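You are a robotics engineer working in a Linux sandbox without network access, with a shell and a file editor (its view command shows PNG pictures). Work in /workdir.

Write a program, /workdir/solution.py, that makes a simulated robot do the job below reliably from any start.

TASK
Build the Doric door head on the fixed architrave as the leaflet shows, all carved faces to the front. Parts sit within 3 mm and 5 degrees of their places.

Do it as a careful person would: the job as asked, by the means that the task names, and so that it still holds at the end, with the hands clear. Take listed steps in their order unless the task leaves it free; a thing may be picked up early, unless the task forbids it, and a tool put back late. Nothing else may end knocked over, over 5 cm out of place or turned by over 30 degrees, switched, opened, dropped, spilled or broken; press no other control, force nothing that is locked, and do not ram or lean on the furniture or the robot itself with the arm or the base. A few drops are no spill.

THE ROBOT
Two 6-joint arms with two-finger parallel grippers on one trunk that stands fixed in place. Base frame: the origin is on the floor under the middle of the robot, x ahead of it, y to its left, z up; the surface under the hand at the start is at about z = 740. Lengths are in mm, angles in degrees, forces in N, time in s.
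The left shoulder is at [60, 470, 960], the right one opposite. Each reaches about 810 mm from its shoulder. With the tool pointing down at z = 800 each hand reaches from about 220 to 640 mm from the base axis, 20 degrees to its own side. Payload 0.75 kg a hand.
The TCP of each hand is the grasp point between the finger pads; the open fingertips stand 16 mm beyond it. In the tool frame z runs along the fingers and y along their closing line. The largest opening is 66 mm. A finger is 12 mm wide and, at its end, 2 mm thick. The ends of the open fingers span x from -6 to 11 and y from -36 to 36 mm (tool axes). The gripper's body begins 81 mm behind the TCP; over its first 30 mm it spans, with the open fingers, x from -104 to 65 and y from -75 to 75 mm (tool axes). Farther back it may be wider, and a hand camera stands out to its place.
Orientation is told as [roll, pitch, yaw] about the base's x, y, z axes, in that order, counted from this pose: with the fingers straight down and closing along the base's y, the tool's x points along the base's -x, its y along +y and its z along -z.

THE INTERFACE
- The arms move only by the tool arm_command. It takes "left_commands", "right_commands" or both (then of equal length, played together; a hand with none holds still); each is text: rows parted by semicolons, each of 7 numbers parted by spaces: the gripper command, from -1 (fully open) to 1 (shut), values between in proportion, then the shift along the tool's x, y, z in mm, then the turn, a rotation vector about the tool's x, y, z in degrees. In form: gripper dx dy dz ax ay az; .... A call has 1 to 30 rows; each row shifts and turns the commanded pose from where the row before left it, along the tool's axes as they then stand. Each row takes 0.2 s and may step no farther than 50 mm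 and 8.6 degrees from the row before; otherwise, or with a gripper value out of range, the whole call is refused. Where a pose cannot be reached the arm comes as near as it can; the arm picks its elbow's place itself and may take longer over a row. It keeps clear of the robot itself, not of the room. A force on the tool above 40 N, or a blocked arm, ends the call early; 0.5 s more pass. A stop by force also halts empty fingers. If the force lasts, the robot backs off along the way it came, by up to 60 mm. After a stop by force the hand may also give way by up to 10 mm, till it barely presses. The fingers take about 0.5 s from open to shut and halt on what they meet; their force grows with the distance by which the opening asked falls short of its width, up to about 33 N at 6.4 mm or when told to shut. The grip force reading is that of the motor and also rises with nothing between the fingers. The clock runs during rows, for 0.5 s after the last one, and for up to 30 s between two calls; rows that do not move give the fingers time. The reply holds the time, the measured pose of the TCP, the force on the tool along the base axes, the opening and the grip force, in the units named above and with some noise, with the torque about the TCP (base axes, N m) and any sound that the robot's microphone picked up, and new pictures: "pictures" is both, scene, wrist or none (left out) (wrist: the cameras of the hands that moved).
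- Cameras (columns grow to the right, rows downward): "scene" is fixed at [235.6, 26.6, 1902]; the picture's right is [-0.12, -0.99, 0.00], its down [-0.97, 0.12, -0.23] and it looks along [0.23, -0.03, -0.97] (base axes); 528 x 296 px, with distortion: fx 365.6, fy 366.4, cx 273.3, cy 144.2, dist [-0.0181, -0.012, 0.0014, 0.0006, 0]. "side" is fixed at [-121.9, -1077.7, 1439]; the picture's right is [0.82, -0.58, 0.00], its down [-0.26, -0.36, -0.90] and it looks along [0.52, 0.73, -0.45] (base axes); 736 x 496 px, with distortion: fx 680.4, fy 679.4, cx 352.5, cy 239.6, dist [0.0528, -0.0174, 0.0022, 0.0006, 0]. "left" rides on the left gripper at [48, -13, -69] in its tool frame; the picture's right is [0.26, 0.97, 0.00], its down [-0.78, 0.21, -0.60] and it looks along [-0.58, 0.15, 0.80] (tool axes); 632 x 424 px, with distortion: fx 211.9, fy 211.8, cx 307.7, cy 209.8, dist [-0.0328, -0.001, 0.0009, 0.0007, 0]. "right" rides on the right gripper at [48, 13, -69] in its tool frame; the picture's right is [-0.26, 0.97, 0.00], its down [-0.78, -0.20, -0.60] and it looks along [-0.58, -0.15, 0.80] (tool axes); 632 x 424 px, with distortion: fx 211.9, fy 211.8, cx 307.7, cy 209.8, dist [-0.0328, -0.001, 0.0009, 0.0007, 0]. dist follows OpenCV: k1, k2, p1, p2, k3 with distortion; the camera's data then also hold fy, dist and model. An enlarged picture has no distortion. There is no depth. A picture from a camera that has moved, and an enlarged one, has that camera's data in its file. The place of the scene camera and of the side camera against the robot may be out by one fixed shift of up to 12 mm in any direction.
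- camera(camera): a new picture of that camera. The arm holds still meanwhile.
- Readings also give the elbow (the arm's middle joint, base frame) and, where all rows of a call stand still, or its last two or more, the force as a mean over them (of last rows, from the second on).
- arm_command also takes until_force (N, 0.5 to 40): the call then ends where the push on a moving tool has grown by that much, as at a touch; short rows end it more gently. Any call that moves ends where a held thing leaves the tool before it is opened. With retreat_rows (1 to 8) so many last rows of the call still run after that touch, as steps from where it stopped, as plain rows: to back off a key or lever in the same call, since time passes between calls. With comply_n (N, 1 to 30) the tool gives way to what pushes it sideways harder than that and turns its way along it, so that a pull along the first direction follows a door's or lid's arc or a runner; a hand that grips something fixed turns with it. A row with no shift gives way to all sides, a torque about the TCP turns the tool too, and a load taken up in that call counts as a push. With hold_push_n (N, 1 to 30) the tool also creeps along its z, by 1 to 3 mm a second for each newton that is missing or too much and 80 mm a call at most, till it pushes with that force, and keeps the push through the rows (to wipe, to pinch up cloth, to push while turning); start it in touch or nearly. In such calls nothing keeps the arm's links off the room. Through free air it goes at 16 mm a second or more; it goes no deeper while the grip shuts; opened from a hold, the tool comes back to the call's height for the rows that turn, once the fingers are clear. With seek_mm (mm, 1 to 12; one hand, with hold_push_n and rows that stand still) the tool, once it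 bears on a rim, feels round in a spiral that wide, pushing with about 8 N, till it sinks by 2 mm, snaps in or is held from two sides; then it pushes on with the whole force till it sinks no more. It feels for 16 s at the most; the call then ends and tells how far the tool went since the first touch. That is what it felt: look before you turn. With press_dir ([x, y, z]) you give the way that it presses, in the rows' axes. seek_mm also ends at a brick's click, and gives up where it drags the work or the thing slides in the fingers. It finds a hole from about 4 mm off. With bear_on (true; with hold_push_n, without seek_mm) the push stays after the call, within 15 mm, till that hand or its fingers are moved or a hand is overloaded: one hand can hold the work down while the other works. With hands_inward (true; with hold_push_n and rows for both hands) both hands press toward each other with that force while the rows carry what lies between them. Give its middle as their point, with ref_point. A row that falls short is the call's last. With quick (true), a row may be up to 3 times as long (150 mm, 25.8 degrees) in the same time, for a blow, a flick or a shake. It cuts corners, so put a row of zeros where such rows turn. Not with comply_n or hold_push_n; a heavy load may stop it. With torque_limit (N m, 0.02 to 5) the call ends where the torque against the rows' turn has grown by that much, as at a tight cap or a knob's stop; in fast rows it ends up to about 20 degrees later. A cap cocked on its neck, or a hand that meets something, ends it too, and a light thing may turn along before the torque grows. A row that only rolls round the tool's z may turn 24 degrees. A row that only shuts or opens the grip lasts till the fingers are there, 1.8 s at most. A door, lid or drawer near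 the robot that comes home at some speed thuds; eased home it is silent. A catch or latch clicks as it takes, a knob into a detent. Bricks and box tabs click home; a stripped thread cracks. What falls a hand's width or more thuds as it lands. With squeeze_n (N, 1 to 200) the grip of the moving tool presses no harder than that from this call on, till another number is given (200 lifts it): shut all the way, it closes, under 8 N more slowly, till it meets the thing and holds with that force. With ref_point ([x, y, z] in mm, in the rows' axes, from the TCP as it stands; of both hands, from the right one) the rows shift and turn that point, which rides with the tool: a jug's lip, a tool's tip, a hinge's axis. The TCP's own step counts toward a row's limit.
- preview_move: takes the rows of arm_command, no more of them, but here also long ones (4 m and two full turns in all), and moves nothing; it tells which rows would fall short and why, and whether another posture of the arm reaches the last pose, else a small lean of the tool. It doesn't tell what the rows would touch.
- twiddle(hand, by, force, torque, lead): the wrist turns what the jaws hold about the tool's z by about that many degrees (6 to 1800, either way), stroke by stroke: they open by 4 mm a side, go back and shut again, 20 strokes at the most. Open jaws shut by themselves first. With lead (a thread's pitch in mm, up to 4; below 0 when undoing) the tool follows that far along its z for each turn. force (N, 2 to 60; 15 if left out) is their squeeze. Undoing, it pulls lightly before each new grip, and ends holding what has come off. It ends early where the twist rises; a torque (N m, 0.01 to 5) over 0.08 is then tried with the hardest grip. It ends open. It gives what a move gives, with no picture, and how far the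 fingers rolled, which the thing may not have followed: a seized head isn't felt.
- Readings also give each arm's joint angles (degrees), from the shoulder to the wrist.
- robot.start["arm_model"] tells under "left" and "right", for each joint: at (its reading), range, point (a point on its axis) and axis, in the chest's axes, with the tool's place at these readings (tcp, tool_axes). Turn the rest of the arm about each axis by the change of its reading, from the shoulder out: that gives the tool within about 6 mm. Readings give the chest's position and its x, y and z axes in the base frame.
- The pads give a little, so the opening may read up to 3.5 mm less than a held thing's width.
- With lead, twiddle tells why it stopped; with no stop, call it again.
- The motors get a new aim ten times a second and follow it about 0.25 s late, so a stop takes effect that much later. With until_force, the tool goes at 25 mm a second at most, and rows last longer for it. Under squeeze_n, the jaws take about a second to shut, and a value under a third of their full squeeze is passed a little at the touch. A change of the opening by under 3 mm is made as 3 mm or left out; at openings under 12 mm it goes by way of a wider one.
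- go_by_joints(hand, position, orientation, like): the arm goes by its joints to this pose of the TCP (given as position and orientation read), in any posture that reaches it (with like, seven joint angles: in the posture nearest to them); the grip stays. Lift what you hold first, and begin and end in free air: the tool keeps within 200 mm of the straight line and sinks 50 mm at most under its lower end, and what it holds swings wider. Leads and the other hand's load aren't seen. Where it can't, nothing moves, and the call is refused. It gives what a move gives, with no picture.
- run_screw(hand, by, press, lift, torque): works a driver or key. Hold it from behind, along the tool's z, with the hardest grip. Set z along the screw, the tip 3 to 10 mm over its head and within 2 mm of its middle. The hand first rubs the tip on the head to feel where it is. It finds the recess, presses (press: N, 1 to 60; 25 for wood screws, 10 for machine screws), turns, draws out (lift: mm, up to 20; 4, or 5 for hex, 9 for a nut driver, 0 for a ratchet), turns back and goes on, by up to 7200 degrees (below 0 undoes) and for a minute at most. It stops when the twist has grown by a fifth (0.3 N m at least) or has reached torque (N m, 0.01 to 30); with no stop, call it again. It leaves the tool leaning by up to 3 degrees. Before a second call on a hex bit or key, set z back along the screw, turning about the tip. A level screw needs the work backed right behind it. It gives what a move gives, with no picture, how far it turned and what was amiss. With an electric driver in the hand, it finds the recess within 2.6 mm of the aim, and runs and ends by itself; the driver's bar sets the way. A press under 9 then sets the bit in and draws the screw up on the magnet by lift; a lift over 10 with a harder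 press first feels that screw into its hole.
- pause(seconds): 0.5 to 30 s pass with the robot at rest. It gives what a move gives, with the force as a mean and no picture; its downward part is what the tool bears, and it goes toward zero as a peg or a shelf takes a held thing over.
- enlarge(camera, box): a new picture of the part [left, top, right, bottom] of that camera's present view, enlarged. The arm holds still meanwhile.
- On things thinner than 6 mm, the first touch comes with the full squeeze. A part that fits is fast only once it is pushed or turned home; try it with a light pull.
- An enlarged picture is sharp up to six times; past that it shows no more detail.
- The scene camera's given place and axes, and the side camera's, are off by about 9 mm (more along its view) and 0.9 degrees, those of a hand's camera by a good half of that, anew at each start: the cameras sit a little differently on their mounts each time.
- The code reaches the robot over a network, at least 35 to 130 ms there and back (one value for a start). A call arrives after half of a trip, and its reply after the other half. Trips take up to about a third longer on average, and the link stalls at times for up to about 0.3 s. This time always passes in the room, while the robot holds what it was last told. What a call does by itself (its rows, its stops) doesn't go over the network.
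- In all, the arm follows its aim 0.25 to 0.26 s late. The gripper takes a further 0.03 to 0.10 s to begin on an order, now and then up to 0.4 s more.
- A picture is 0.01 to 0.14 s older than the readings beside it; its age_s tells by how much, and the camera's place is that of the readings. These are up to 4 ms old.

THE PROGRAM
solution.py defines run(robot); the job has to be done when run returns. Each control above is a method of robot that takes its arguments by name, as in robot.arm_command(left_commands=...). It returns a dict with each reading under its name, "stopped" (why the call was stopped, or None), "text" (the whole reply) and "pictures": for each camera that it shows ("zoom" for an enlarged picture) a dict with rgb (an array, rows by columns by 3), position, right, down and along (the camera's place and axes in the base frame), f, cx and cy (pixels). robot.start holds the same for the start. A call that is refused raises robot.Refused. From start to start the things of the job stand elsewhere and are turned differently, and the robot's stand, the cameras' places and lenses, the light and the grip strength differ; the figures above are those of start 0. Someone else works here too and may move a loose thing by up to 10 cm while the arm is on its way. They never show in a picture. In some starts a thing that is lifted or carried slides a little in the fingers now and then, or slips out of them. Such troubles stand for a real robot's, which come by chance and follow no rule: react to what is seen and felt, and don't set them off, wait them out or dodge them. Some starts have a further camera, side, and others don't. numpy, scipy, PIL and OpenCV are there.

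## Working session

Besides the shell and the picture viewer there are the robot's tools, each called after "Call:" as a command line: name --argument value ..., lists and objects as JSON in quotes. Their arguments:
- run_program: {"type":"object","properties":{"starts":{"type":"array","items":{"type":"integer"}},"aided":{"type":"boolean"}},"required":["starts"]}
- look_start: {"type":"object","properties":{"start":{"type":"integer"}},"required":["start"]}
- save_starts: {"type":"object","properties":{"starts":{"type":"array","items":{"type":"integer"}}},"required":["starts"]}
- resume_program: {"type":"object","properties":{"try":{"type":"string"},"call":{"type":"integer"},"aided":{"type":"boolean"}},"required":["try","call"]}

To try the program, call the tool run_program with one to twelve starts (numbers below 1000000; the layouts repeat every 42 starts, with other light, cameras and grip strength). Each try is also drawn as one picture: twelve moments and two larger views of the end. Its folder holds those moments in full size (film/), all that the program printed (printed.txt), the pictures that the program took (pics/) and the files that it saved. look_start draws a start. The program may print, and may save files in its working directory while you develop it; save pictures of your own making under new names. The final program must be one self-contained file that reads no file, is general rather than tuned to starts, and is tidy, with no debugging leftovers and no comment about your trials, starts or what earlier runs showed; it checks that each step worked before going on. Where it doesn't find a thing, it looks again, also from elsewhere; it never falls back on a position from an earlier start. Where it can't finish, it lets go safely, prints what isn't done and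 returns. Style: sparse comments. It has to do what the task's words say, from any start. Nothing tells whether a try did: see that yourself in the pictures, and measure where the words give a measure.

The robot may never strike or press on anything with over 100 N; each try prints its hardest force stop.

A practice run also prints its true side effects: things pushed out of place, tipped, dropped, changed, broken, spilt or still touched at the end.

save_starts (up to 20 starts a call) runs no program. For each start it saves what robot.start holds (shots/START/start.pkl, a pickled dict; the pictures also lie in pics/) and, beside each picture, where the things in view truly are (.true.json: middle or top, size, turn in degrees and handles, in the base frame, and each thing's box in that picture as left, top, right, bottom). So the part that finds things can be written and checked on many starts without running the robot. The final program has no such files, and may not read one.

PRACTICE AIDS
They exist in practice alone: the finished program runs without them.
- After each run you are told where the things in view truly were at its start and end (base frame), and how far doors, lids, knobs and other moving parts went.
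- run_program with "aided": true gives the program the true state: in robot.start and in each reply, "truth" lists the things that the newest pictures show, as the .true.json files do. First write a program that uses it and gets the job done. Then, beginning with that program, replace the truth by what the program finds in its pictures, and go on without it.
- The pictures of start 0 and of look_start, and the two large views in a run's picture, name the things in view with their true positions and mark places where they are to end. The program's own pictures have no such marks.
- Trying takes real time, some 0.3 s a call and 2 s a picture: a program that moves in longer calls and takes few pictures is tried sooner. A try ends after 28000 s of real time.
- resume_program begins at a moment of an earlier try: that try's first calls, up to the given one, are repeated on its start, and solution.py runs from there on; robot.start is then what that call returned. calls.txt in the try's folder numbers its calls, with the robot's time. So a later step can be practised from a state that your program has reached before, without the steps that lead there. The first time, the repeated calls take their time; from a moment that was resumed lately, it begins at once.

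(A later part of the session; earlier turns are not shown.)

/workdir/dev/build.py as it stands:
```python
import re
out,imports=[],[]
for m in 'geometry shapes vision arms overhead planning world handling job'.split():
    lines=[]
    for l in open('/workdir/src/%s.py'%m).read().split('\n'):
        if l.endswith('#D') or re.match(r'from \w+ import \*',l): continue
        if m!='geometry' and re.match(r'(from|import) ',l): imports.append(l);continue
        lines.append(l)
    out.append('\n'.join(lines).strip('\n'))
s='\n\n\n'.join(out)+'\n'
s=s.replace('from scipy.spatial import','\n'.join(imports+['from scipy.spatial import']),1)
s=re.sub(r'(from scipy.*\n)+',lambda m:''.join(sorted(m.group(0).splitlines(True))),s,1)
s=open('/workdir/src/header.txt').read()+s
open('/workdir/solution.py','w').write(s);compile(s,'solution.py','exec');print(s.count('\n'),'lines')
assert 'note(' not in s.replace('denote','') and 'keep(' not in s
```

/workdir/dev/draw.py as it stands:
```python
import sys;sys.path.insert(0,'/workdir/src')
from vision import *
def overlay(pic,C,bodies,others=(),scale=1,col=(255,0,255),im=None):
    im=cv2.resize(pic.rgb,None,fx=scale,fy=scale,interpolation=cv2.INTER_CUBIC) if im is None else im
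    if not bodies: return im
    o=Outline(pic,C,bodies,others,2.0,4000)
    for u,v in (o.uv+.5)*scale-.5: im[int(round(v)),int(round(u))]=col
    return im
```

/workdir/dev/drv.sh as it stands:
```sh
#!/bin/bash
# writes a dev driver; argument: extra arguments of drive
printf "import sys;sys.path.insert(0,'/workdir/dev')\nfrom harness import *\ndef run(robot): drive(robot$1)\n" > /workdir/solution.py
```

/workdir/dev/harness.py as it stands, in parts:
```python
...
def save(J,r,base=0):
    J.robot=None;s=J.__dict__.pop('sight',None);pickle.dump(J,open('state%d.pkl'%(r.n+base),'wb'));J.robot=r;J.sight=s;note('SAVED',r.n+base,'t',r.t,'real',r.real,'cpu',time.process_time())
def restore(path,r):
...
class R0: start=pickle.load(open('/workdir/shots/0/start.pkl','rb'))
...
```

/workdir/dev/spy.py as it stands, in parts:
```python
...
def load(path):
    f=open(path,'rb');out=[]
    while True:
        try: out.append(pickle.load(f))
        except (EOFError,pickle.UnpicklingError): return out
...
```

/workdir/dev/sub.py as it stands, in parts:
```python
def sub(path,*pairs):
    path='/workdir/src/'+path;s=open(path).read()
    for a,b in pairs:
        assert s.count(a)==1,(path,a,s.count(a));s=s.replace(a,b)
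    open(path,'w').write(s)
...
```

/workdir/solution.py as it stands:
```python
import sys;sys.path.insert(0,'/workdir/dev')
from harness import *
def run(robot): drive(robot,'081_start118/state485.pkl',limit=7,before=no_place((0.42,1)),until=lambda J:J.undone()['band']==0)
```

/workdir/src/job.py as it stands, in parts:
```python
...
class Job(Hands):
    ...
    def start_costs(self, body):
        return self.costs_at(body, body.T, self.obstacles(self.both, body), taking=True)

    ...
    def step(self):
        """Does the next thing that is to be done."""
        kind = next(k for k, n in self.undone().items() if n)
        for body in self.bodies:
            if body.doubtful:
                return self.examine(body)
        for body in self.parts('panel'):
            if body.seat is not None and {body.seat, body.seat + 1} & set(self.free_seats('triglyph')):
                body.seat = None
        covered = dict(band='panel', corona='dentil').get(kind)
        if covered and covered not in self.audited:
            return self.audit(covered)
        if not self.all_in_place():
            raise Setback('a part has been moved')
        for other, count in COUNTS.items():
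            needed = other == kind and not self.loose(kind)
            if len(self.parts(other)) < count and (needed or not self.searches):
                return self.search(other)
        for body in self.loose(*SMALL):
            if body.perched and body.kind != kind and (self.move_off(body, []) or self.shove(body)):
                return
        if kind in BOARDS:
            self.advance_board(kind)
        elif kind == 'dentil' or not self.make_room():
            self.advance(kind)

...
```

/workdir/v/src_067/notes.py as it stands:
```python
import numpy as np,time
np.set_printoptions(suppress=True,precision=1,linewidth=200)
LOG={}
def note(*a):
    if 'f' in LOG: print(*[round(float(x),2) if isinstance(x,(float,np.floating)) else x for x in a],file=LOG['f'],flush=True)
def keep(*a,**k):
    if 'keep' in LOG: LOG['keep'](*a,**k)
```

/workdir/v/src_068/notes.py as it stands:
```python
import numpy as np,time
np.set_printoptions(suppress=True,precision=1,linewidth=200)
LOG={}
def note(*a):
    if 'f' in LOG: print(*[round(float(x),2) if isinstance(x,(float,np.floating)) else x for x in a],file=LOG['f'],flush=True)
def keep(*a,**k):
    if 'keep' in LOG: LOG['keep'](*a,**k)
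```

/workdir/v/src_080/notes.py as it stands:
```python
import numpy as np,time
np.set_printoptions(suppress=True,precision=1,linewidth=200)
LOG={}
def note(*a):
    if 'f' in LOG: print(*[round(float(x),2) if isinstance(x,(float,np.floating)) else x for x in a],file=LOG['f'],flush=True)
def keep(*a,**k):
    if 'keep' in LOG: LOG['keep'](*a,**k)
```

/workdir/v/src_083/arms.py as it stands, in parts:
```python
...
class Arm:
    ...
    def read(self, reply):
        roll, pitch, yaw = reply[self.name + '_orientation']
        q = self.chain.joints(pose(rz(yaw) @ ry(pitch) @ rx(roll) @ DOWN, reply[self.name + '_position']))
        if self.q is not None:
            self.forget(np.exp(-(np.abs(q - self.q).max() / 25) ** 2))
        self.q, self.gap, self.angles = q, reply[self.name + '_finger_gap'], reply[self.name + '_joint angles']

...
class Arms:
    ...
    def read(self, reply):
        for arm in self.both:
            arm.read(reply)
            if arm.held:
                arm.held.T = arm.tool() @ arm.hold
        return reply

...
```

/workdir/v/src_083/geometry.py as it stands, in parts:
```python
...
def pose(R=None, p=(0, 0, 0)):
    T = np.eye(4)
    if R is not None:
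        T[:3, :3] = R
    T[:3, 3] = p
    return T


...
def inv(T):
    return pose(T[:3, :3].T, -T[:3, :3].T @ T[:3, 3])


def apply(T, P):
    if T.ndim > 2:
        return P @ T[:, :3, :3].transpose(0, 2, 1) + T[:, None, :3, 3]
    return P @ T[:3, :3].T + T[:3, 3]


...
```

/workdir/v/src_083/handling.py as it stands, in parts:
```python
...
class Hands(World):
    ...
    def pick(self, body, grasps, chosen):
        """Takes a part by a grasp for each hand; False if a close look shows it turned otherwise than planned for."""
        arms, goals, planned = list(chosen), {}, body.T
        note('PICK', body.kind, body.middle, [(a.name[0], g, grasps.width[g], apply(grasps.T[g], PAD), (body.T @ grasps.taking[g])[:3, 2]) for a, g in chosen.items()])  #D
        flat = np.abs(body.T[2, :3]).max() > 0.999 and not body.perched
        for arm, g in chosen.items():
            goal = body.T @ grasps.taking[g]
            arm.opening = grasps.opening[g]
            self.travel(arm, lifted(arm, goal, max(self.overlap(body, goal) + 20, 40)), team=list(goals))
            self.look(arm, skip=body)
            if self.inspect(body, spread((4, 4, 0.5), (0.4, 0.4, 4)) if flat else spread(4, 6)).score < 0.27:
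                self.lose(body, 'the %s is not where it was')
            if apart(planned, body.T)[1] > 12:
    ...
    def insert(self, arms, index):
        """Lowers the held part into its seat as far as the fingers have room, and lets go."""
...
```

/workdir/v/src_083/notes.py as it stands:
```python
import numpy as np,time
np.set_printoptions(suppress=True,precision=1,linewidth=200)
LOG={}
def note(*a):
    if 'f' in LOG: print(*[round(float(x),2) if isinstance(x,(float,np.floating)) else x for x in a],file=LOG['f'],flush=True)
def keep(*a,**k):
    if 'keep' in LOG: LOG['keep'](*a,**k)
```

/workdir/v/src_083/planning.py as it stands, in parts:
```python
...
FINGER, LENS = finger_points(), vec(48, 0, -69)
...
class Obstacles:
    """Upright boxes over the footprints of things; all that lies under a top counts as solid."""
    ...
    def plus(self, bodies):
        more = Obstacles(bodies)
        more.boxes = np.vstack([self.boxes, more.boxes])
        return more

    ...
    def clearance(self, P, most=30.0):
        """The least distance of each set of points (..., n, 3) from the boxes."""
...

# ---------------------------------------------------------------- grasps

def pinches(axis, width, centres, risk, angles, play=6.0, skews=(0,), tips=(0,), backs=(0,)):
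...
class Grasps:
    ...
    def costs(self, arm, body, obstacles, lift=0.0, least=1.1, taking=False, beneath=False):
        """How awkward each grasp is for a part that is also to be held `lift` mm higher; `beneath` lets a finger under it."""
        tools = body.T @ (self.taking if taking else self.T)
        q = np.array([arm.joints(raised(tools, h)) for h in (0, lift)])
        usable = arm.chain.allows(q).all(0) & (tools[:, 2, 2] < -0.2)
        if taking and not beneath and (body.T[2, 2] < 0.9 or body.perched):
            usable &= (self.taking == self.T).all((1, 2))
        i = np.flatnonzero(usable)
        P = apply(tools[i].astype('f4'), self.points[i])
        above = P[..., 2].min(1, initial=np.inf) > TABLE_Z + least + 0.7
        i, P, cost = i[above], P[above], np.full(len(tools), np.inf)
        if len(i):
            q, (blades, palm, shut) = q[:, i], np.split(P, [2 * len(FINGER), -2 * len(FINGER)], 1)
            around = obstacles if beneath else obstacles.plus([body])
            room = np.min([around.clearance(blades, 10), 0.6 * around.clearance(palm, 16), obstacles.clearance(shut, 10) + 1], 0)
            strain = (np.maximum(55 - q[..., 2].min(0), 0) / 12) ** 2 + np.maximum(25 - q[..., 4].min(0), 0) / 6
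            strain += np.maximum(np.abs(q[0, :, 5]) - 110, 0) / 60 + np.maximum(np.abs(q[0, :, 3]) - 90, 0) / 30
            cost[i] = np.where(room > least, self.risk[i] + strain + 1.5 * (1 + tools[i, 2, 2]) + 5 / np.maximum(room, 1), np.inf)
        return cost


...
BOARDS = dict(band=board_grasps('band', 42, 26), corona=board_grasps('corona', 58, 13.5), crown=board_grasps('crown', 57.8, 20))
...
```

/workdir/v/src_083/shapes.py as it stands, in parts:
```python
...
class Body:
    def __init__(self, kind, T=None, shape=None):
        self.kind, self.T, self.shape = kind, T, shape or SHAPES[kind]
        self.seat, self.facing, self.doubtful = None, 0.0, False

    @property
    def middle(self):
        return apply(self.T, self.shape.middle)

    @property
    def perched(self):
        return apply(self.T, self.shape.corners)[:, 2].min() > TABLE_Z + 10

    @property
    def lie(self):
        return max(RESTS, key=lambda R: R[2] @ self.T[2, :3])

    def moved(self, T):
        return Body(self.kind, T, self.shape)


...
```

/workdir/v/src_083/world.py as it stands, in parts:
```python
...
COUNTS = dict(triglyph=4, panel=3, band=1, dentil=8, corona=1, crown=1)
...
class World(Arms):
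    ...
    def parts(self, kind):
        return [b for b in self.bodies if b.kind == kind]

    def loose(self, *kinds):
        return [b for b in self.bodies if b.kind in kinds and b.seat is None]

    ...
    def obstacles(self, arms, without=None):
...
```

View /workdir/runs/086_start118/film.png

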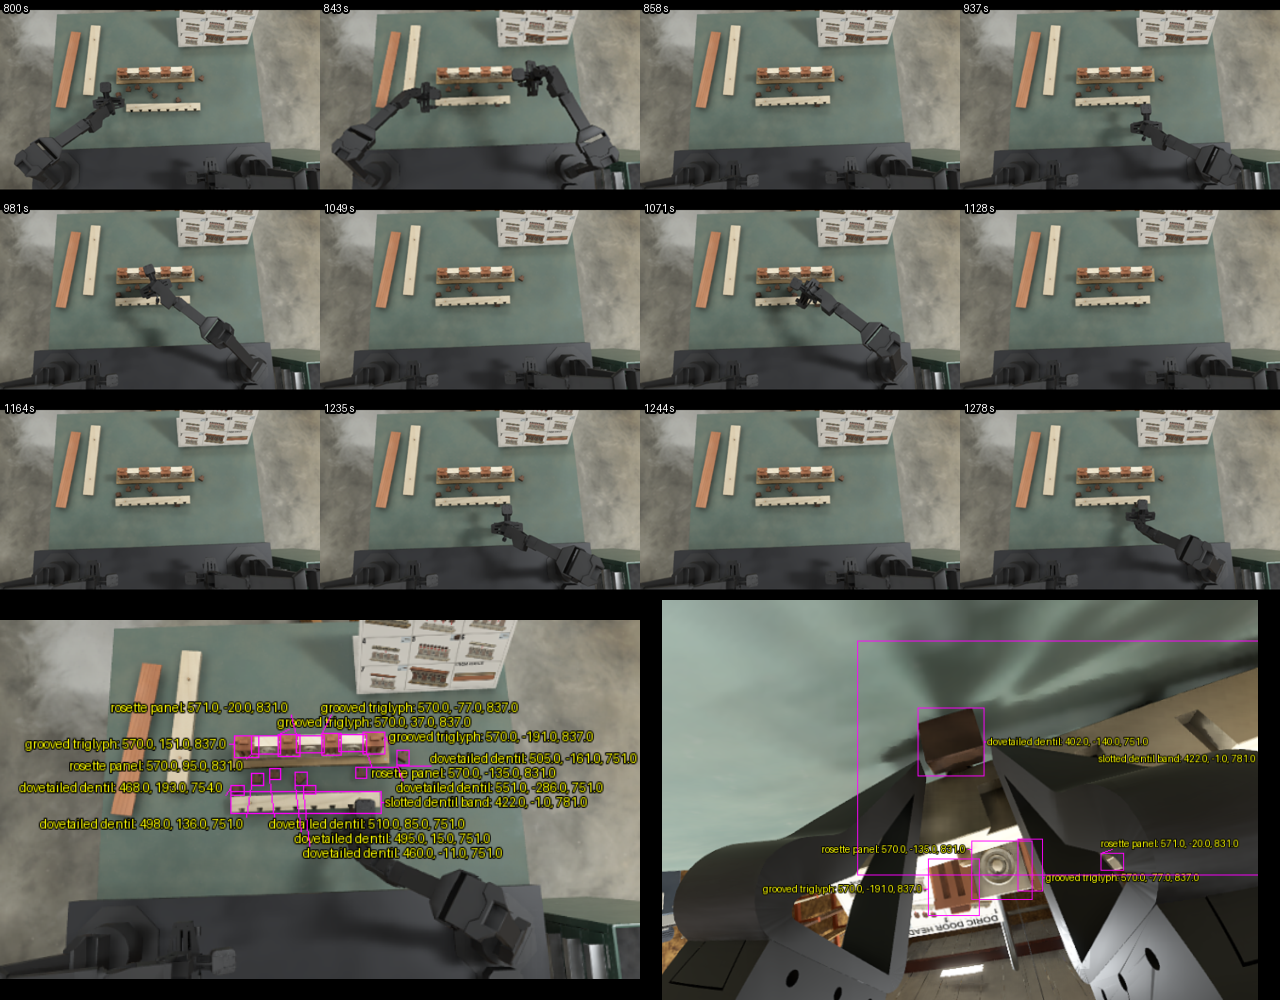

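```bash
cd /workdir; sed -n '/SAVED 645/,$p' runs/086_start118/log.txt | grep -vE "stays|^   #|look|refit" | cut -c1-170 | head -80
```

```text
SAVED 645 t 1116.8 real 155.1 cpu 53.39
MOVED dentil [ 381.9 -140.3  773.6] [0.5 0.5 0.5]
SETBACK 646 a part has been moved
  still corona 0.73 0.13 0.13
  still band 0.53 0.33 0.16
  still crown 0.41 0.1 0.12
  still dentil 0.35 0.37 1.07
  still dentil 0.37 0.17 0.28
  still dentil 0.34 0.27 0.03
  still dentil 0.25 0.36 0.52
  still dentil 0.27 0.38 1.36
  still dentil 0.36 0.43 0.07
  still dentil 0.2 0.52 0.08
  found dentil 0.2 [468.1 -11.2 751.5] [  0.   -0.  -52.4]
SAVED 662 t 1128.2 real 163.39 cpu 55.77
  locate dentil [134.  66.] 0.22 0.22 [ 394.7 -110.7  794. ] [ 6.3 -6.5  4.3]
  locate dentil [204. 110.] 0.31 0.28 [ 393.9 -113.2  789.3] [9.2 2.8 2.9]
SAVED 671 t 1149.2 real 173.2 cpu 62.83
PICK dentil [ 381.9 -140.3  773.6] [('r', np.int64(753), np.float64(23.0), array([-3.1, -5.6, 11.5]), array([ 0. ,  0.1, -1. ]))]
SETBACK 674 the dentil is not where it was
  still corona 0.73 0.07 0.12
  still band 0.53 0.32 0.17
  still crown 0.42 0.09 0.12
  still dentil 0.34 0.34 1.17
  still dentil 0.37 0.18 0.32
  still dentil 0.34 0.28 0.29
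  still dentil 0.25 0.32 0.22
  still dentil 0.29 0.29 0.8
  still dentil 0.34 0.39 0.31
  still dentil 0.21 0.46 0.33
  found dentil 0.2 [468.1 -11.2 751.5] [  0.    0.  -52.8]
SAVED 690 t 1164.2 real 183.2 cpu 67.24
  locate dentil [134.  64.] 0.2 0.28 [ 397.3 -106.6  790.3] [-3.6  8.5 -3.8]
  locate dentil [200. 110.] 0.33 0.28 [ 398.7 -109.3  787.2] [-0.4  8.7 -5. ]
SAVED 699 t 1186.4 real 193.54 cpu 73.79
  locate dentil [364. 226.] 0.68 0.42 [ 388.4 -140.7  770.9] [ 5.1  8.5 -0.7]
SAVED 714 t 1232.8 real 213.61 cpu 77.67
MOVED dentil [ 388.4 -140.7  770.9] [5.2 5.2 5.2]
SETBACK 715 a part has been moved
  still corona 0.73 0.09 0.12
  still band 0.54 0.34 0.16
  still crown 0.42 0.1 0.12
  still dentil 0.35 0.36 1.09
  still dentil 0.38 0.18 0.21
  still dentil 0.31 0.29 0.4
  still dentil 0.27 0.21 0.62
  still dentil 0.27 0.31 0.76
  still dentil 0.35 0.46 0.02
  still dentil 0.19 0.47 0.19
  found dentil 0.19 [468.1 -11.2 751.5] [ -0.   -0.  -52.6]
SAVED 731 t 1244.1 real 221.95 cpu 80.12
  locate dentil [132.  64.] 0.23 0.2 [ 389.  -104.4  792. ] [-9.  -0.9  4.3]
  locate dentil [204. 106.] 0.32 0.23 [ 384.3 -107.5  790.3] [ 5.9 -7.5 -3. ]
SAVED 740 t 1266.0 real 231.95 cpu 86.89
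PICK dentil [ 388.4 -140.7  770.9] [('r', np.int64(706), np.float64(23.0), array([ 0. , -3. , 11.5]), array([ 0.7,  0.1, -0.8]))]
   settle r [ 1.2 -0.4 -0.7 -0.3 -0.1 -0.3] 0.42
   settle r [-1.3  0.3 -0.1  0.   0.   0.1] 0.56
  gaps [0.0]
SETBACK 747 the dentil was missed
DONE stopped
SAVED 747 t 1278.3 real 237.24 cpu 87.83
```

```bash
cd /workdir; python - <<'E'
import sys;sys.path.insert(0,'dev')
from sub import *
sub('shapes.py',("""    @property
    def lie(self):
""","""    @property
    def leans(self):
        return np.abs(self.T[2, :3]).max() <= 0.999

    @property
    def lie(self):
"""))
sub('handling.py',("flat = np.abs(body.T[2, :3]).max() > 0.999 and not body.perched","flat = not (body.leans or body.perched)"))
sub('job.py',("""        for other, count in COUNTS.items():
            needed = other == kind and not self.loose(kind)
            if len(self.parts(other)) < count and (needed or not self.searches):
""","""        # what is missing most likely lies under a board that leans
        propped = any(board.leans for board in self.loose(*BOARDS))
        for other, count in COUNTS.items():
            needed = other == kind and not self.loose(kind)
            if len(self.parts(other)) < count and (needed or not (self.searches or propped)):
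"""))
E
bash dev/drv.sh ",'081_start118/state485.pkl',limit=5,before=no_place((0.42,1)),until=lambda J:J.undone()['band']==0"
```

```text
(no output)
```

Call:
resume_program --try "081_start118" --call 485

```text
start 118: the program ran to its end; ended at 1022 s after 147 calls; force stops 0; side effects: none; picture: runs/087_start118/film.png
truly, at the start (base frame, mm): grooved triglyph middle [334.0, -245.0, 779.0], turned -62.0 degrees; grooved triglyph middle [330.0, -358.0, 779.0], turned -73.0 degrees; grooved triglyph middle [472.0, -293.0, 779.0], turned -65.0 degrees; grooved triglyph middle [457.0, -423.0, 779.0], turned -61.0 degrees; rosette panel middle [626.0, -313.0, 773.0], turned -95.0 degrees; rosette panel middle [612.0, -443.0, 773.0], turned -91.0 degrees; rosette panel middle [693.0, -397.0, 773.0], turned -103.0 degrees; slotted dentil band middle [570.0, 260.0, 762.0], turned 0.0 degrees; dovetailed dentil middle [483.0, 193.0, 751.0], turned -101.0 degrees; dovetailed dentil middle [510.0, 85.0, 751.0], turned -93.0 degrees; dovetailed dentil middle [498.0, 136.0, 751.0], turned -94.0 degrees; dovetailed dentil middle [495.0, 15.0, 751.0], turned -48.0 degrees; dovetailed dentil middle [436.0, -19.0, 751.0], turned -75.0 degrees; dovetailed dentil middle [505.0, -161.0, 751.0], turned -88.0 degrees; dovetailed dentil middle [428.0, -145.0, 751.0], turned -77.0 degrees; dovetailed dentil middle [551.0, -286.0, 751.0], turned -121.0 degrees
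truly, at the end (base frame, mm): grooved triglyph middle [570.0, -191.0, 837.0], turned -90.0 degrees; grooved triglyph middle [570.0, 37.0, 837.0], turned -90.0 degrees; grooved triglyph middle [570.0, 151.0, 837.0], turned -90.0 degrees; grooved triglyph middle [570.0, -77.0, 837.0], turned -91.0 degrees; rosette panel middle [570.0, -135.0, 831.0], turned -90.0 degrees; rosette panel middle [571.0, -20.0, 831.0], turned -90.0 degrees; rosette panel middle [570.0, 95.0, 831.0], turned -90.0 degrees; slotted dentil band middle [416.0, -6.0, 781.0], turned -91.0 degrees; dovetailed dentil middle [437.0, 274.0, 754.0], turned -89.0 degrees; dovetailed dentil middle [510.0, 85.0, 751.0], turned -93.0 degrees; dovetailed dentil middle [498.0, 136.0, 751.0], turned -94.0 degrees; dovetailed dentil middle [495.0, 15.0, 751.0], turned -48.0 degrees; dovetailed dentil middle [458.0, -10.0, 753.0], turned -51.0 degrees; dovetailed dentil middle [505.0, -161.0, 751.0], turned -88.0 degrees; dovetailed dentil middle [399.0, -141.0, 751.0], turned -120.0 degrees; dovetailed dentil middle [551.0, -286.0, 751.0], turned -121.0 degrees
Setback: test drop
Setback: no grasp is found for the band
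Setback: no grasp is found for the band
Setback: no grasp is found for the band
```

```bash
cd /workdir; sed -n '/DROPPED/,$p' runs/087_start118/log.txt | grep -vE "stays|still|^   #|look" | cut -c1-170 | head -70
```

```text
DROPPED band [464.1 -44.2 924.5] 8 21 right
SETBACK 498 test drop
  refit band 0.17 204 [ 1.4  0.4  7.1 -1.6 -0.5  0.4]
  refit band 0.48 97 [  1.1  13.7 -75.4  23.6  -0.9   0.3]
ANYHOW band [464.6 -30.  848.2] [ 0.   0.2 -1. ] [-40.   0.   0.] 162
  found band 0.3 [432.   -5.1 761. ] [70.  68.5 68.3]
  found dentil 0.25 [ 510.6 -162.2  751.5] [  0.   -0.  -90.1]
  found dentil 0.22 [465.9 -10.  751.5] [  0.   -0.  -51.9]
SAVED 525 t 856.0 real 34.12 cpu 8.95
  refit band 0.14 400 [ 4.4 -0.   0.1 -0.  -0.1  0.2]
  refit band 0.67 639 [ -7.1  -0.6  19.9 111.    1.8 137.7]
  refit band 0.67 635 [-0. -0.  0. -0. -0.  0.]
SAVED 527 t 867.0 real 37.9 cpu 10.92
  refit dentil 0.42 82 [-0.1  0.2 -0.   0.  -0.   0.6]
  refit dentil 0.49 398 [ 0.4  0.2 -0.3 -0.  -0.   0.1]
SAVED 530 t 872.1 real 40.76 cpu 11.35
  refit dentil 0.12 23 [ 2.8  1.1  0.   0.  -0.  -5.2]
  refit dentil 0.23 82 [   5.5    1.1    2.4 -159.4   49.2  -60.1]
  refit dentil 0.23 73 [ 0.2 -0.  -0.9  0.9  0.3  0.3]
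  locate dentil [122.  50.] 0.2 0.23 [ 389.8 -100.2  801.8] [-8.3  2.3  5. ]
  refit dentil 0.14 13 [-0.3 -1.6 -0.  -0.   0.   1. ]
  refit dentil 0.25 43 [ -3.   14.9  17.6 -15.2  40.3  64.7]
  refit dentil 0.24 43 [ 0.3  0.2 -0.4 -0.5 -0.   0.6]
  locate dentil [194. 110.] 0.31 0.24 [378.4 -91.  805.4] [-3.9  7.3 -5.5]
  refit dentil 0.39 42 [ 0.2 -0.6  0.   0.  -0.  -0.7]
  refit dentil 0.38 304 [ 0.1  0.7  0.   0.  -0.1  1.5]
  refit dentil 0.17 86 [ -2.5   0.9   6.3 -25.2  26.3   7.5]
  locate dentil [324.  98.] 0.24 0.17 [452.8 -13.1 825.2] [-10.   0.   0.]
SAVED 539 t 887.5 real 49.16 cpu 19.87
PLAN band [inf inf] [1.5 1.4]
PICK dentil [480.5 192.2 753.7] [('l', np.int64(159), np.float64(28.0), array([ 0. , -5.1, 10.8]), array([-0.2, -0. , -1. ]))]
  refit dentil 0.46 105 [-0.2 -0.3 -0.1 -0.  -0.   0.2]
   settle l [-0.1  0.1  0.1  0.1 -0.1 -0.1] 0.13
   settle l [ 1.4 -0.1  0.8  0.  -0.4 -0.4] 0.6
  gaps [26.9]
  refit dentil 0.49 124 [-0.   0.1 -0.2 -0.2  0.3 -0.2]
PUT dentil [461.5 275.  757.9] [ 69.3 -69.3 -69.3]
  refit dentil 0.46 124 [ 0.1  0.2 -0.4 -0.2  0.5 -0.2]
  refit dentil 0.42 105 [ 0.1 -0.5 -0.2 -0.  -0.  -0.4]
SAVED 556 t 921.6 real 66.06 cpu 21.93
PLAN band [inf inf] [1.5 1.4]
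SETBACK 557 no grasp is found for the band
  found dentil 0.25 [ 510.6 -162.1  751.5] [  0.   -0.  -90.1]
  found dentil 0.23 [466.1 -10.  751.5] [  0.   -0.  -52.4]
SAVED 573 t 933.7 real 74.69 cpu 27.25
  refit dentil 0.45 80 [-0.2  0.1 -0.   0.  -0.   0.8]
  refit dentil 0.5 390 [ 0.6  0.3 -0.3  0.  -0.  -0.1]
SAVED 576 t 942.7 real 78.29 cpu 27.64
  refit dentil 0.16 21 [ 0.1 -0.9 -0.  -0.  -0.   0.8]
  refit dentil 0.22 73 [   5.2    2.3    2.4 -158.4   48.6  -57.1]
  refit dentil 0.25 69 [ 0.2  0.2 -0.1  0.1 -0.9  0.1]
  locate dentil [124.  50.] 0.2 0.25 [389.6 -99.2 802.5] [-8.5  2.3  4.8]
  refit dentil 0.2 13 [-0.6 -1.4 -0.  -0.   0.   0.7]
  refit dentil 0.36 81 [ 1.5  0.6  0.  -0.  -0.   3. ]
  refit dentil 0.24 33 [12.8  2.1  5.2 25.2 66.6 48.2]
  refit dentil 0.2 33 [ 0.4 -0.4 -0.1 -0.2 -0.5  0.8]
  locate dentil [194. 110.] 0.28 0.2 [ 394.  -102.7  794.7] [ 2.8  7.8 -5.6]
SAVED 582 t 952.3 real 83.58 cpu 33.67
PLAN band [inf inf] [1.5 1.4]
SETBACK 583 no grasp is found for the band
  found dentil 0.21 [465.8  -9.9 751.5] [  0.   -0.  -52.7]
SAVED 599 t 967.5 real 93.24 cpu 38.46
  refit dentil 0.19 16 [ 2.3  0.5  0.   0.  -0.  -1.5]
  refit dentil 0.21 89 [  -0.1    1.5    0.5  -64.4   34.9 -113.1]
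  refit dentil 0.21 90 [-0.1 -0.1  0.1 -0.9 -0.  -0.5]
  locate dentil [120.  64.] 0.22 0.21 [ 380.9 -100.2  795.4] [-8.3 -1.1  5.4]
  refit dentil 0.2 12 [-0.1 -1.1 -0.  -0.  -0.   0.6]
  refit dentil 0.34 80 [ 1.3  0.1  0.  -0.  -0.   3.4]
  refit dentil 0.27 43 [ -4.2  14.7  17.3 -14.6  41.2  63.6]
  refit dentil 0.28 43 [ 0.2  0.  -0.3 -0.4  0.4  0.7]
```

```bash
cd /workdir; cat > /tmp/lb.py <<'E'
import sys;sys.path.insert(0,'/workdir/dev')
from harness import *
class R: start=R0.start;n=0
for st in sys.argv[1:]:
    J=restore('/workdir/runs/%s.pkl'%st,R)
    b=J.parts('band')[0];ob=J.obstacles(J.both,b)
    print(st,b.middle,b.T[2,:3]*57,[(x.kind[0],x.middle[:2].round()) for x in J.loose('dentil')])
    for name,G in (('ends',BOARDS['band']),('mid',GRASPS['band'])):
        for beneath in (False,True):
            c=np.array([G.costs(a,b,ob,40,beneath=beneath) for a in J.both]);print(name,beneath,c.min(1),np.isfinite(c).sum(1))
E
python /tmp/lb.py 087_start118/state556 087_start118/state539 086_start118/state538 084_start118/state571
```

```text
087_start118/state556 [424.9  -5.7 780.9] [ 4.  12.3 55.5] [('d', array([509., 134.])), ('d', array([ 554., -289.])), ('d', array([504.,  14.])), ('d', array([520.,  83.])), ('d', array([450., 274.])), ('d', array([ 511., -162.])), ('d', array([466., -10.]))]
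ends False [inf inf] [0 0]
ends True [1.4 0.6] [129 140]
mid False [inf inf] [0 0]
mid True [0.6 0.6] [193 187]
087_start118/state539 [424.9  -5.7 780.9] [ 4.  12.3 55.5] [('d', array([509., 134.])), ('d', array([ 554., -289.])), ('d', array([504.,  14.])), ('d', array([520.,  83.])), ('d', array([480., 192.])), ('d', array([ 511., -162.])), ('d', array([466., -10.]))]
ends False [inf inf] [0 0]
ends True [1.5 0.6] [129 140]
mid False [inf inf] [0 0]
mid True [0.6 0.6] [193 187]
086_start118/state538 [430.8  -1.6 781. ] [ 3.9 13.5 55.2] [('d', array([509., 134.])), ('d', array([ 554., -289.])), ('d', array([504.,  14.])), ('d', array([ 511., -162.])), ('d', array([520.,  83.])), ('d', array([480., 192.])), ('d', array([468., -12.]))]
ends False [inf inf] [0 0]
ends True [1.9 0.8] [130 136]
mid False [inf inf] [0 0]
mid True [0.6 0.6] [195 184]
084_start118/state571 [392.9  24.6 762.8] [ 0.1  0.2 57. ] [('d', array([509., 134.])), ('d', array([ 554., -289.])), ('d', array([504.,  14.])), ('d', array([ 511., -162.])), ('d', array([520.,  83.])), ('d', array([467., -12.])), ('d', array([480., 192.]))]
ends False [1. 1.] [114 111]
ends True [0.6 0.6] [149 122]
mid False [0.9 0.9] [147 106]
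mid True [0.5 0.6] [196 155]
```

```bash
cd /workdir; grep -n "def apply" -A4 src/geometry.py; python - <<'E'
import sys;sys.path.insert(0,'dev')
from sub import *
sub('planning.py',("""            q, (blades, palm, shut) = q[:, i], np.split(P, [2 * len(FINGER), -2 * len(FINGER)], 1)
            around = obstacles if beneath else obstacles.plus([body])
            room = np.min([around.clearance(blades, 10), 0.6 * around.clearance(palm, 16), obstacles.clearance(shut, 10) + 1], 0)
""","""            q, (hand, shut) = q[:, i], np.split(P, [-2 * len(FINGER)], 1)
            room = np.minimum(elbow_room(obstacles, hand), obstacles.clearance(shut, 10) + 1)
            if not beneath:
                level = pose(body.lie) if body.kind in BOARDS else body.T
                room = np.minimum(room, elbow_room(Obstacles([body.moved(level)]), apply(level @ inv(body.T), hand)))
"""),
("""# ---------------------------------------------------------------- grasps
""","""def hand_room(obstacles, hands):
    blades, palm = np.split(hands, [2 * len(FINGER)], 1)
    return np.minimum(obstacles.clearance(blades, 10), 0.6 * obstacles.clearance(palm, 16))


# ---------------------------------------------------------------- grasps
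"""))
s=open('src/planning.py').read().replace('elbow_room','hand_room');open('src/planning.py','w').write(s)
E
python /tmp/lb.py 087_start118/state556 087_start118/state539 086_start118/state538 084_start118/state571
cat > /tmp/cmp.py <<'E'
import sys,importlib,time
src=sys.argv[1];sys.path.insert(0,'/workdir/dev')
import spy;sys.path.insert(0,src)
from harness import *
import job;print(job.__file__)
class R: start=R0.start;n=0
import glob
out=[];t=time.time()
for st in sorted(glob.glob('/workdir/runs/081_start11[67]/state*.pkl'))[::4]:
    J=restore(st,R)
    for b in J.loose(*COUNTS):
        out.append(J.start_costs(b).ravel())
np.save(sys.argv[2],np.concatenate(out));print(time.time()-t)
E
python /tmp/cmp.py /workdir/v/src_068 /tmp/a.npy; python /tmp/cmp.py /workdir/src /tmp/b.npy; python -c "
import numpy as np
a,b=np.load('/tmp/a.npy'),np.load('/tmp/b.npy');f=np.isfinite(a)&np.isfinite(b);print(len(a),(np.isfinite(a)!=np.isfinite(b)).sum(),f.sum(),np.abs(a[f]-b[f]).max(),(np.abs(a[f]-b[f])>0.01).sum())"
```

```text
72:def apply(T, P):
73-    if T.ndim > 2:
74-        return P @ T[:, :3, :3].transpose(0, 2, 1) + T[:, None, :3, 3]
75-    return P @ T[:3, :3].T + T[:3, 3]
76-
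087_start118/state556 [424.9  -5.7 780.9] [ 4.  12.3 55.5] [('d', array([509., 134.])), ('d', array([ 554., -289.])), ('d', array([504.,  14.])), ('d', array([520.,  83.])), ('d', array([450., 274.])), ('d', array([ 511., -162.])), ('d', array([466., -10.]))]
ends False [1.7 1. ] [100 120]
ends True [1.4 0.6] [129 140]
mid False [0.9 0.9] [144 124]
mid True [0.6 0.6] [193 187]
087_start118/state539 [424.9  -5.7 780.9] [ 4.  12.3 55.5] [('d', array([509., 134.])), ('d', array([ 554., -289.])), ('d', array([504.,  14.])), ('d', array([520.,  83.])), ('d', array([480., 192.])), ('d', array([ 511., -162.])), ('d', array([466., -10.]))]
ends False [1.7 1. ] [100 120]
ends True [1.5 0.6] [129 140]
mid False [0.9 0.9] [144 124]
mid True [0.6 0.6] [193 187]
086_start118/state538 [430.8  -1.6 781. ] [ 3.9 13.5 55.2] [('d', array([509., 134.])), ('d', array([ 554., -289.])), ('d', array([504.,  14.])), ('d', array([ 511., -162.])), ('d', array([520.,  83.])), ('d', array([480., 192.])), ('d', array([468., -12.]))]
ends False [2.2 1.1] [100 120]
ends True [1.9 0.8] [130 136]
mid False [0.9 0.9] [147 121]
mid True [0.6 0.6] [195 184]
084_start118/state571 [392.9  24.6 762.8] [ 0.1  0.2 57. ] [('d', array([509., 134.])), ('d', array([ 554., -289.])), ('d', array([504.,  14.])), ('d', array([ 511., -162.])), ('d', array([520.,  83.])), ('d', array([467., -12.])), ('d', array([480., 192.]))]
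ends False [1. 1.] [114 111]
ends True [0.6 0.6] [149 122]
mid False [0.8 0.9] [147 106]
mid True [0.5 0.6] [196 155]
/workdir/v/src_068/job.py
4.813882112503052
/workdir/src/job.py
5.967747688293457
307752 0 29158 0.9692442417144775 575
```

```bash
cd /workdir; bash dev/drv.sh ",'081_start118/state485.pkl',limit=5,before=no_place((0.42,1)),until=lambda J:J.undone()['band']==0"
```

```text
(no output)
```

Call:
resume_program --try "081_start118" --call 485

```text
start 118: the program ran to its end; ended at 937 s after 96 calls; force stops 0; side effects: none; picture: runs/088_start118/film.png
truly, at the start (base frame, mm): grooved triglyph middle [334.0, -245.0, 779.0], turned -62.0 degrees; grooved triglyph middle [330.0, -358.0, 779.0], turned -73.0 degrees; grooved triglyph middle [472.0, -293.0, 779.0], turned -65.0 degrees; grooved triglyph middle [457.0, -423.0, 779.0], turned -61.0 degrees; rosette panel middle [626.0, -313.0, 773.0], turned -95.0 degrees; rosette panel middle [612.0, -443.0, 773.0], turned -91.0 degrees; rosette panel middle [693.0, -397.0, 773.0], turned -103.0 degrees; slotted dentil band middle [570.0, 260.0, 762.0], turned 0.0 degrees; dovetailed dentil middle [483.0, 193.0, 751.0], turned -101.0 degrees; dovetailed dentil middle [510.0, 85.0, 751.0], turned -93.0 degrees; dovetailed dentil middle [498.0, 136.0, 751.0], turned -94.0 degrees; dovetailed dentil middle [495.0, 15.0, 751.0], turned -48.0 degrees; dovetailed dentil middle [436.0, -19.0, 751.0], turned -75.0 degrees; dovetailed dentil middle [505.0, -161.0, 751.0], turned -88.0 degrees; dovetailed dentil middle [428.0, -145.0, 751.0], turned -77.0 degrees; dovetailed dentil middle [551.0, -286.0, 751.0], turned -121.0 degrees
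truly, at the end (base frame, mm): grooved triglyph middle [570.0, -191.0, 837.0], turned -90.0 degrees; grooved triglyph middle [570.0, 37.0, 837.0], turned -90.0 degrees; grooved triglyph middle [570.0, 151.0, 837.0], turned -90.0 degrees; grooved triglyph middle [570.0, -77.0, 837.0], turned -90.0 degrees; rosette panel middle [570.0, -135.0, 831.0], turned -90.0 degrees; rosette panel middle [570.0, -20.0, 831.0], turned -90.0 degrees; rosette panel middle [570.0, 95.0, 831.0], turned -90.0 degrees; slotted dentil band middle [569.0, -20.0, 886.0], turned -90.0 degrees; dovetailed dentil middle [468.0, 193.0, 754.0], turned -75.0 degrees; dovetailed dentil middle [510.0, 85.0, 751.0], turned -93.0 degrees; dovetailed dentil middle [498.0, 136.0, 751.0], turned -94.0 degrees; dovetailed dentil middle [495.0, 15.0, 751.0], turned -48.0 degrees; dovetailed dentil middle [456.0, -9.0, 751.0], turned -52.0 degrees; dovetailed dentil middle [505.0, -161.0, 751.0], turned -88.0 degrees; dovetailed dentil middle [407.0, -131.0, 751.0], turned -121.0 degrees; dovetailed dentil middle [551.0, -286.0, 751.0], turned -121.0 degrees
Setback: test drop
```

```bash
cd /workdir; sed -n '/DROPPED/,$p' runs/088_start118/log.txt | grep -vE "stays|still|^   #|look|settle|feel" | cut -c1-150 | head -30; rm -rf v/src_088; cp -r src v/src_088; python dev/build.py && cp solution.py v/solution_089.py; python -m pyflakes solution.py 2>/dev/null | head; cat src/header.txt; grep -n "#" solution.py | cut -c1-170
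```

```text
DROPPED band [466.1 -43.6 926.3] 8 21 right
SETBACK 498 test drop
  refit band 0.15 207 [-0.1  1.3  4.4 -1.1 -0.1  0. ]
  refit band 0.5 101 [  0.4  14.7 -72.5  22.9  -0.7  -0. ]
ANYHOW band [465.8 -28.4 852.8] [ 0.   0.2 -1. ] [-40.   0.   0.] 156
  found band 0.3 [425.9  -4.  762.5] [-128.7 -125.9   -0. ]
  found dentil 0.24 [ 510.6 -162.1  751.5] [  0.   -0.  -90.1]
  found dentil 0.18 [466.  -10.4 751.5] [ 83.8 159.3   0. ]
SAVED 525 t 856.3 real 33.41 cpu 9.47
  refit band 0.1 471 [ 2.2  1.9 -0.   0.2  0.  -0.6]
  refit band 0.51 440 [  2.3   0.7  10.1  -4.5 -12.6  -0.4]
  refit band 0.67 583 [  -1.9    0.6    8.7 -175.5    3.5  -39.5]
SAVED 527 t 867.5 real 37.23 cpu 11.63
  refit dentil 0.41 85 [-0.1  0.1 -0.   0.  -0.   0.7]
  refit dentil 0.5 399 [ 0.5  0.3 -0.3 -0.  -0.   0. ]
SAVED 530 t 872.8 real 40.25 cpu 12.05
  refit dentil 0.17 15 [ 2.3  2.   0.  -0.  -0.   1.7]
  refit dentil 0.18 66 [ -8.5  -1.5   7.6 -47.8 123.8  12.4]
  locate dentil [136.  54.] 0.05 0.18 [385.2 -94.1 800.7] [ 8.1  4.3 -4. ]
  refit dentil 0.21 11 [-0.   0.5 -0.  -0.   0.   1.8]
  refit dentil 0.38 66 [ 0.6 -0.6  0.  -0.  -0.   4.6]
  refit dentil 0.24 38 [  6.9   3.5   5.3 -16.9  32.   44.9]
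  refit dentil 0.23 51 [ 0.5  0.5 -0.1  1.2 -1.9 -0.4]
  locate dentil [200. 110.] 0.1 0.23 [391.  -88.  804.1] [ 8.   3.6 -4.7]
SAVED 536 t 882.1 real 45.58 cpu 18.2
PLAN band [4.9 3.4] [1.5 1.4]
PICK band [426.3  -2.7 781.3] [('l', np.int64(6), np.float64(42.0), array([-184.8,    0. ,   26. ]), array([ 0.1, -0.8, -0.6])), ('r', np.int64(193), 
  refit band 0.6 225 [-0.3 -0.2 -0.2  0.1  1.1 -0.2]
  refit band 0.55 238 [ 0.8  0.9  0.4  0.  -0.6  0. ]
  gaps [41.6, 41.6]
2358 lines
"""Builds the Doric door head.

The parts are found in the scene camera's pictures. Each hand's camera is fitted to models of the parts, which
calibrates that arm, measures how a part sits in the fingers, steers it into its seat and checks it there.
"""
21:# ---------------------------------------------------------------- poses (4 x 4, mm and degrees)
158:# ---------------------------------------------------------------- part models (x across, front towards -y, z up)
230:        # gentle creases and those of a chamfer that faces down show only on the outline
375:# ---------------------------------------------------------------- fitting the models to edges in pictures
444:            # of edges that fall together in the picture, one counts
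484:        # parallel model edges close by compete for the same picture edge
607:# ---------------------------------------------------------------- the arms: calibration and control
620:    # joint offsets, camera mount, base, and joint errors that hold only near one posture
800:# ---------------------------------------------------------------- the view from above
842:            # each picture has its own exposure; channels that are cut off get the wide picture's colour
977:# ---------------------------------------------------------------- room for the hand
1044:# ---------------------------------------------------------------- grasps
1167:# ---------------------------------------------------------------- paths
1240:# ---------------------------------------------------------------- what stands where
1518:# ---------------------------------------------------------------- moving, picking and placing
1661:        # the few edges of a dentil are easily mistaken for one another, so it is sought near to how it was taken
1817:                # too little of it shows in its slot, so the depth that the hand gets to has to tell
1913:# ---------------------------------------------------------------- the job
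2300:        # what is missing most likely lies under a board that leans
/workdir/dev/build.py:12: DeprecationWarning: 'count' is passed as positional argument
  s=re.sub(r'(from scipy.*\n)+',lambda m:''.join(sorted(m.group(0).splitlines(True))),s,1)
```

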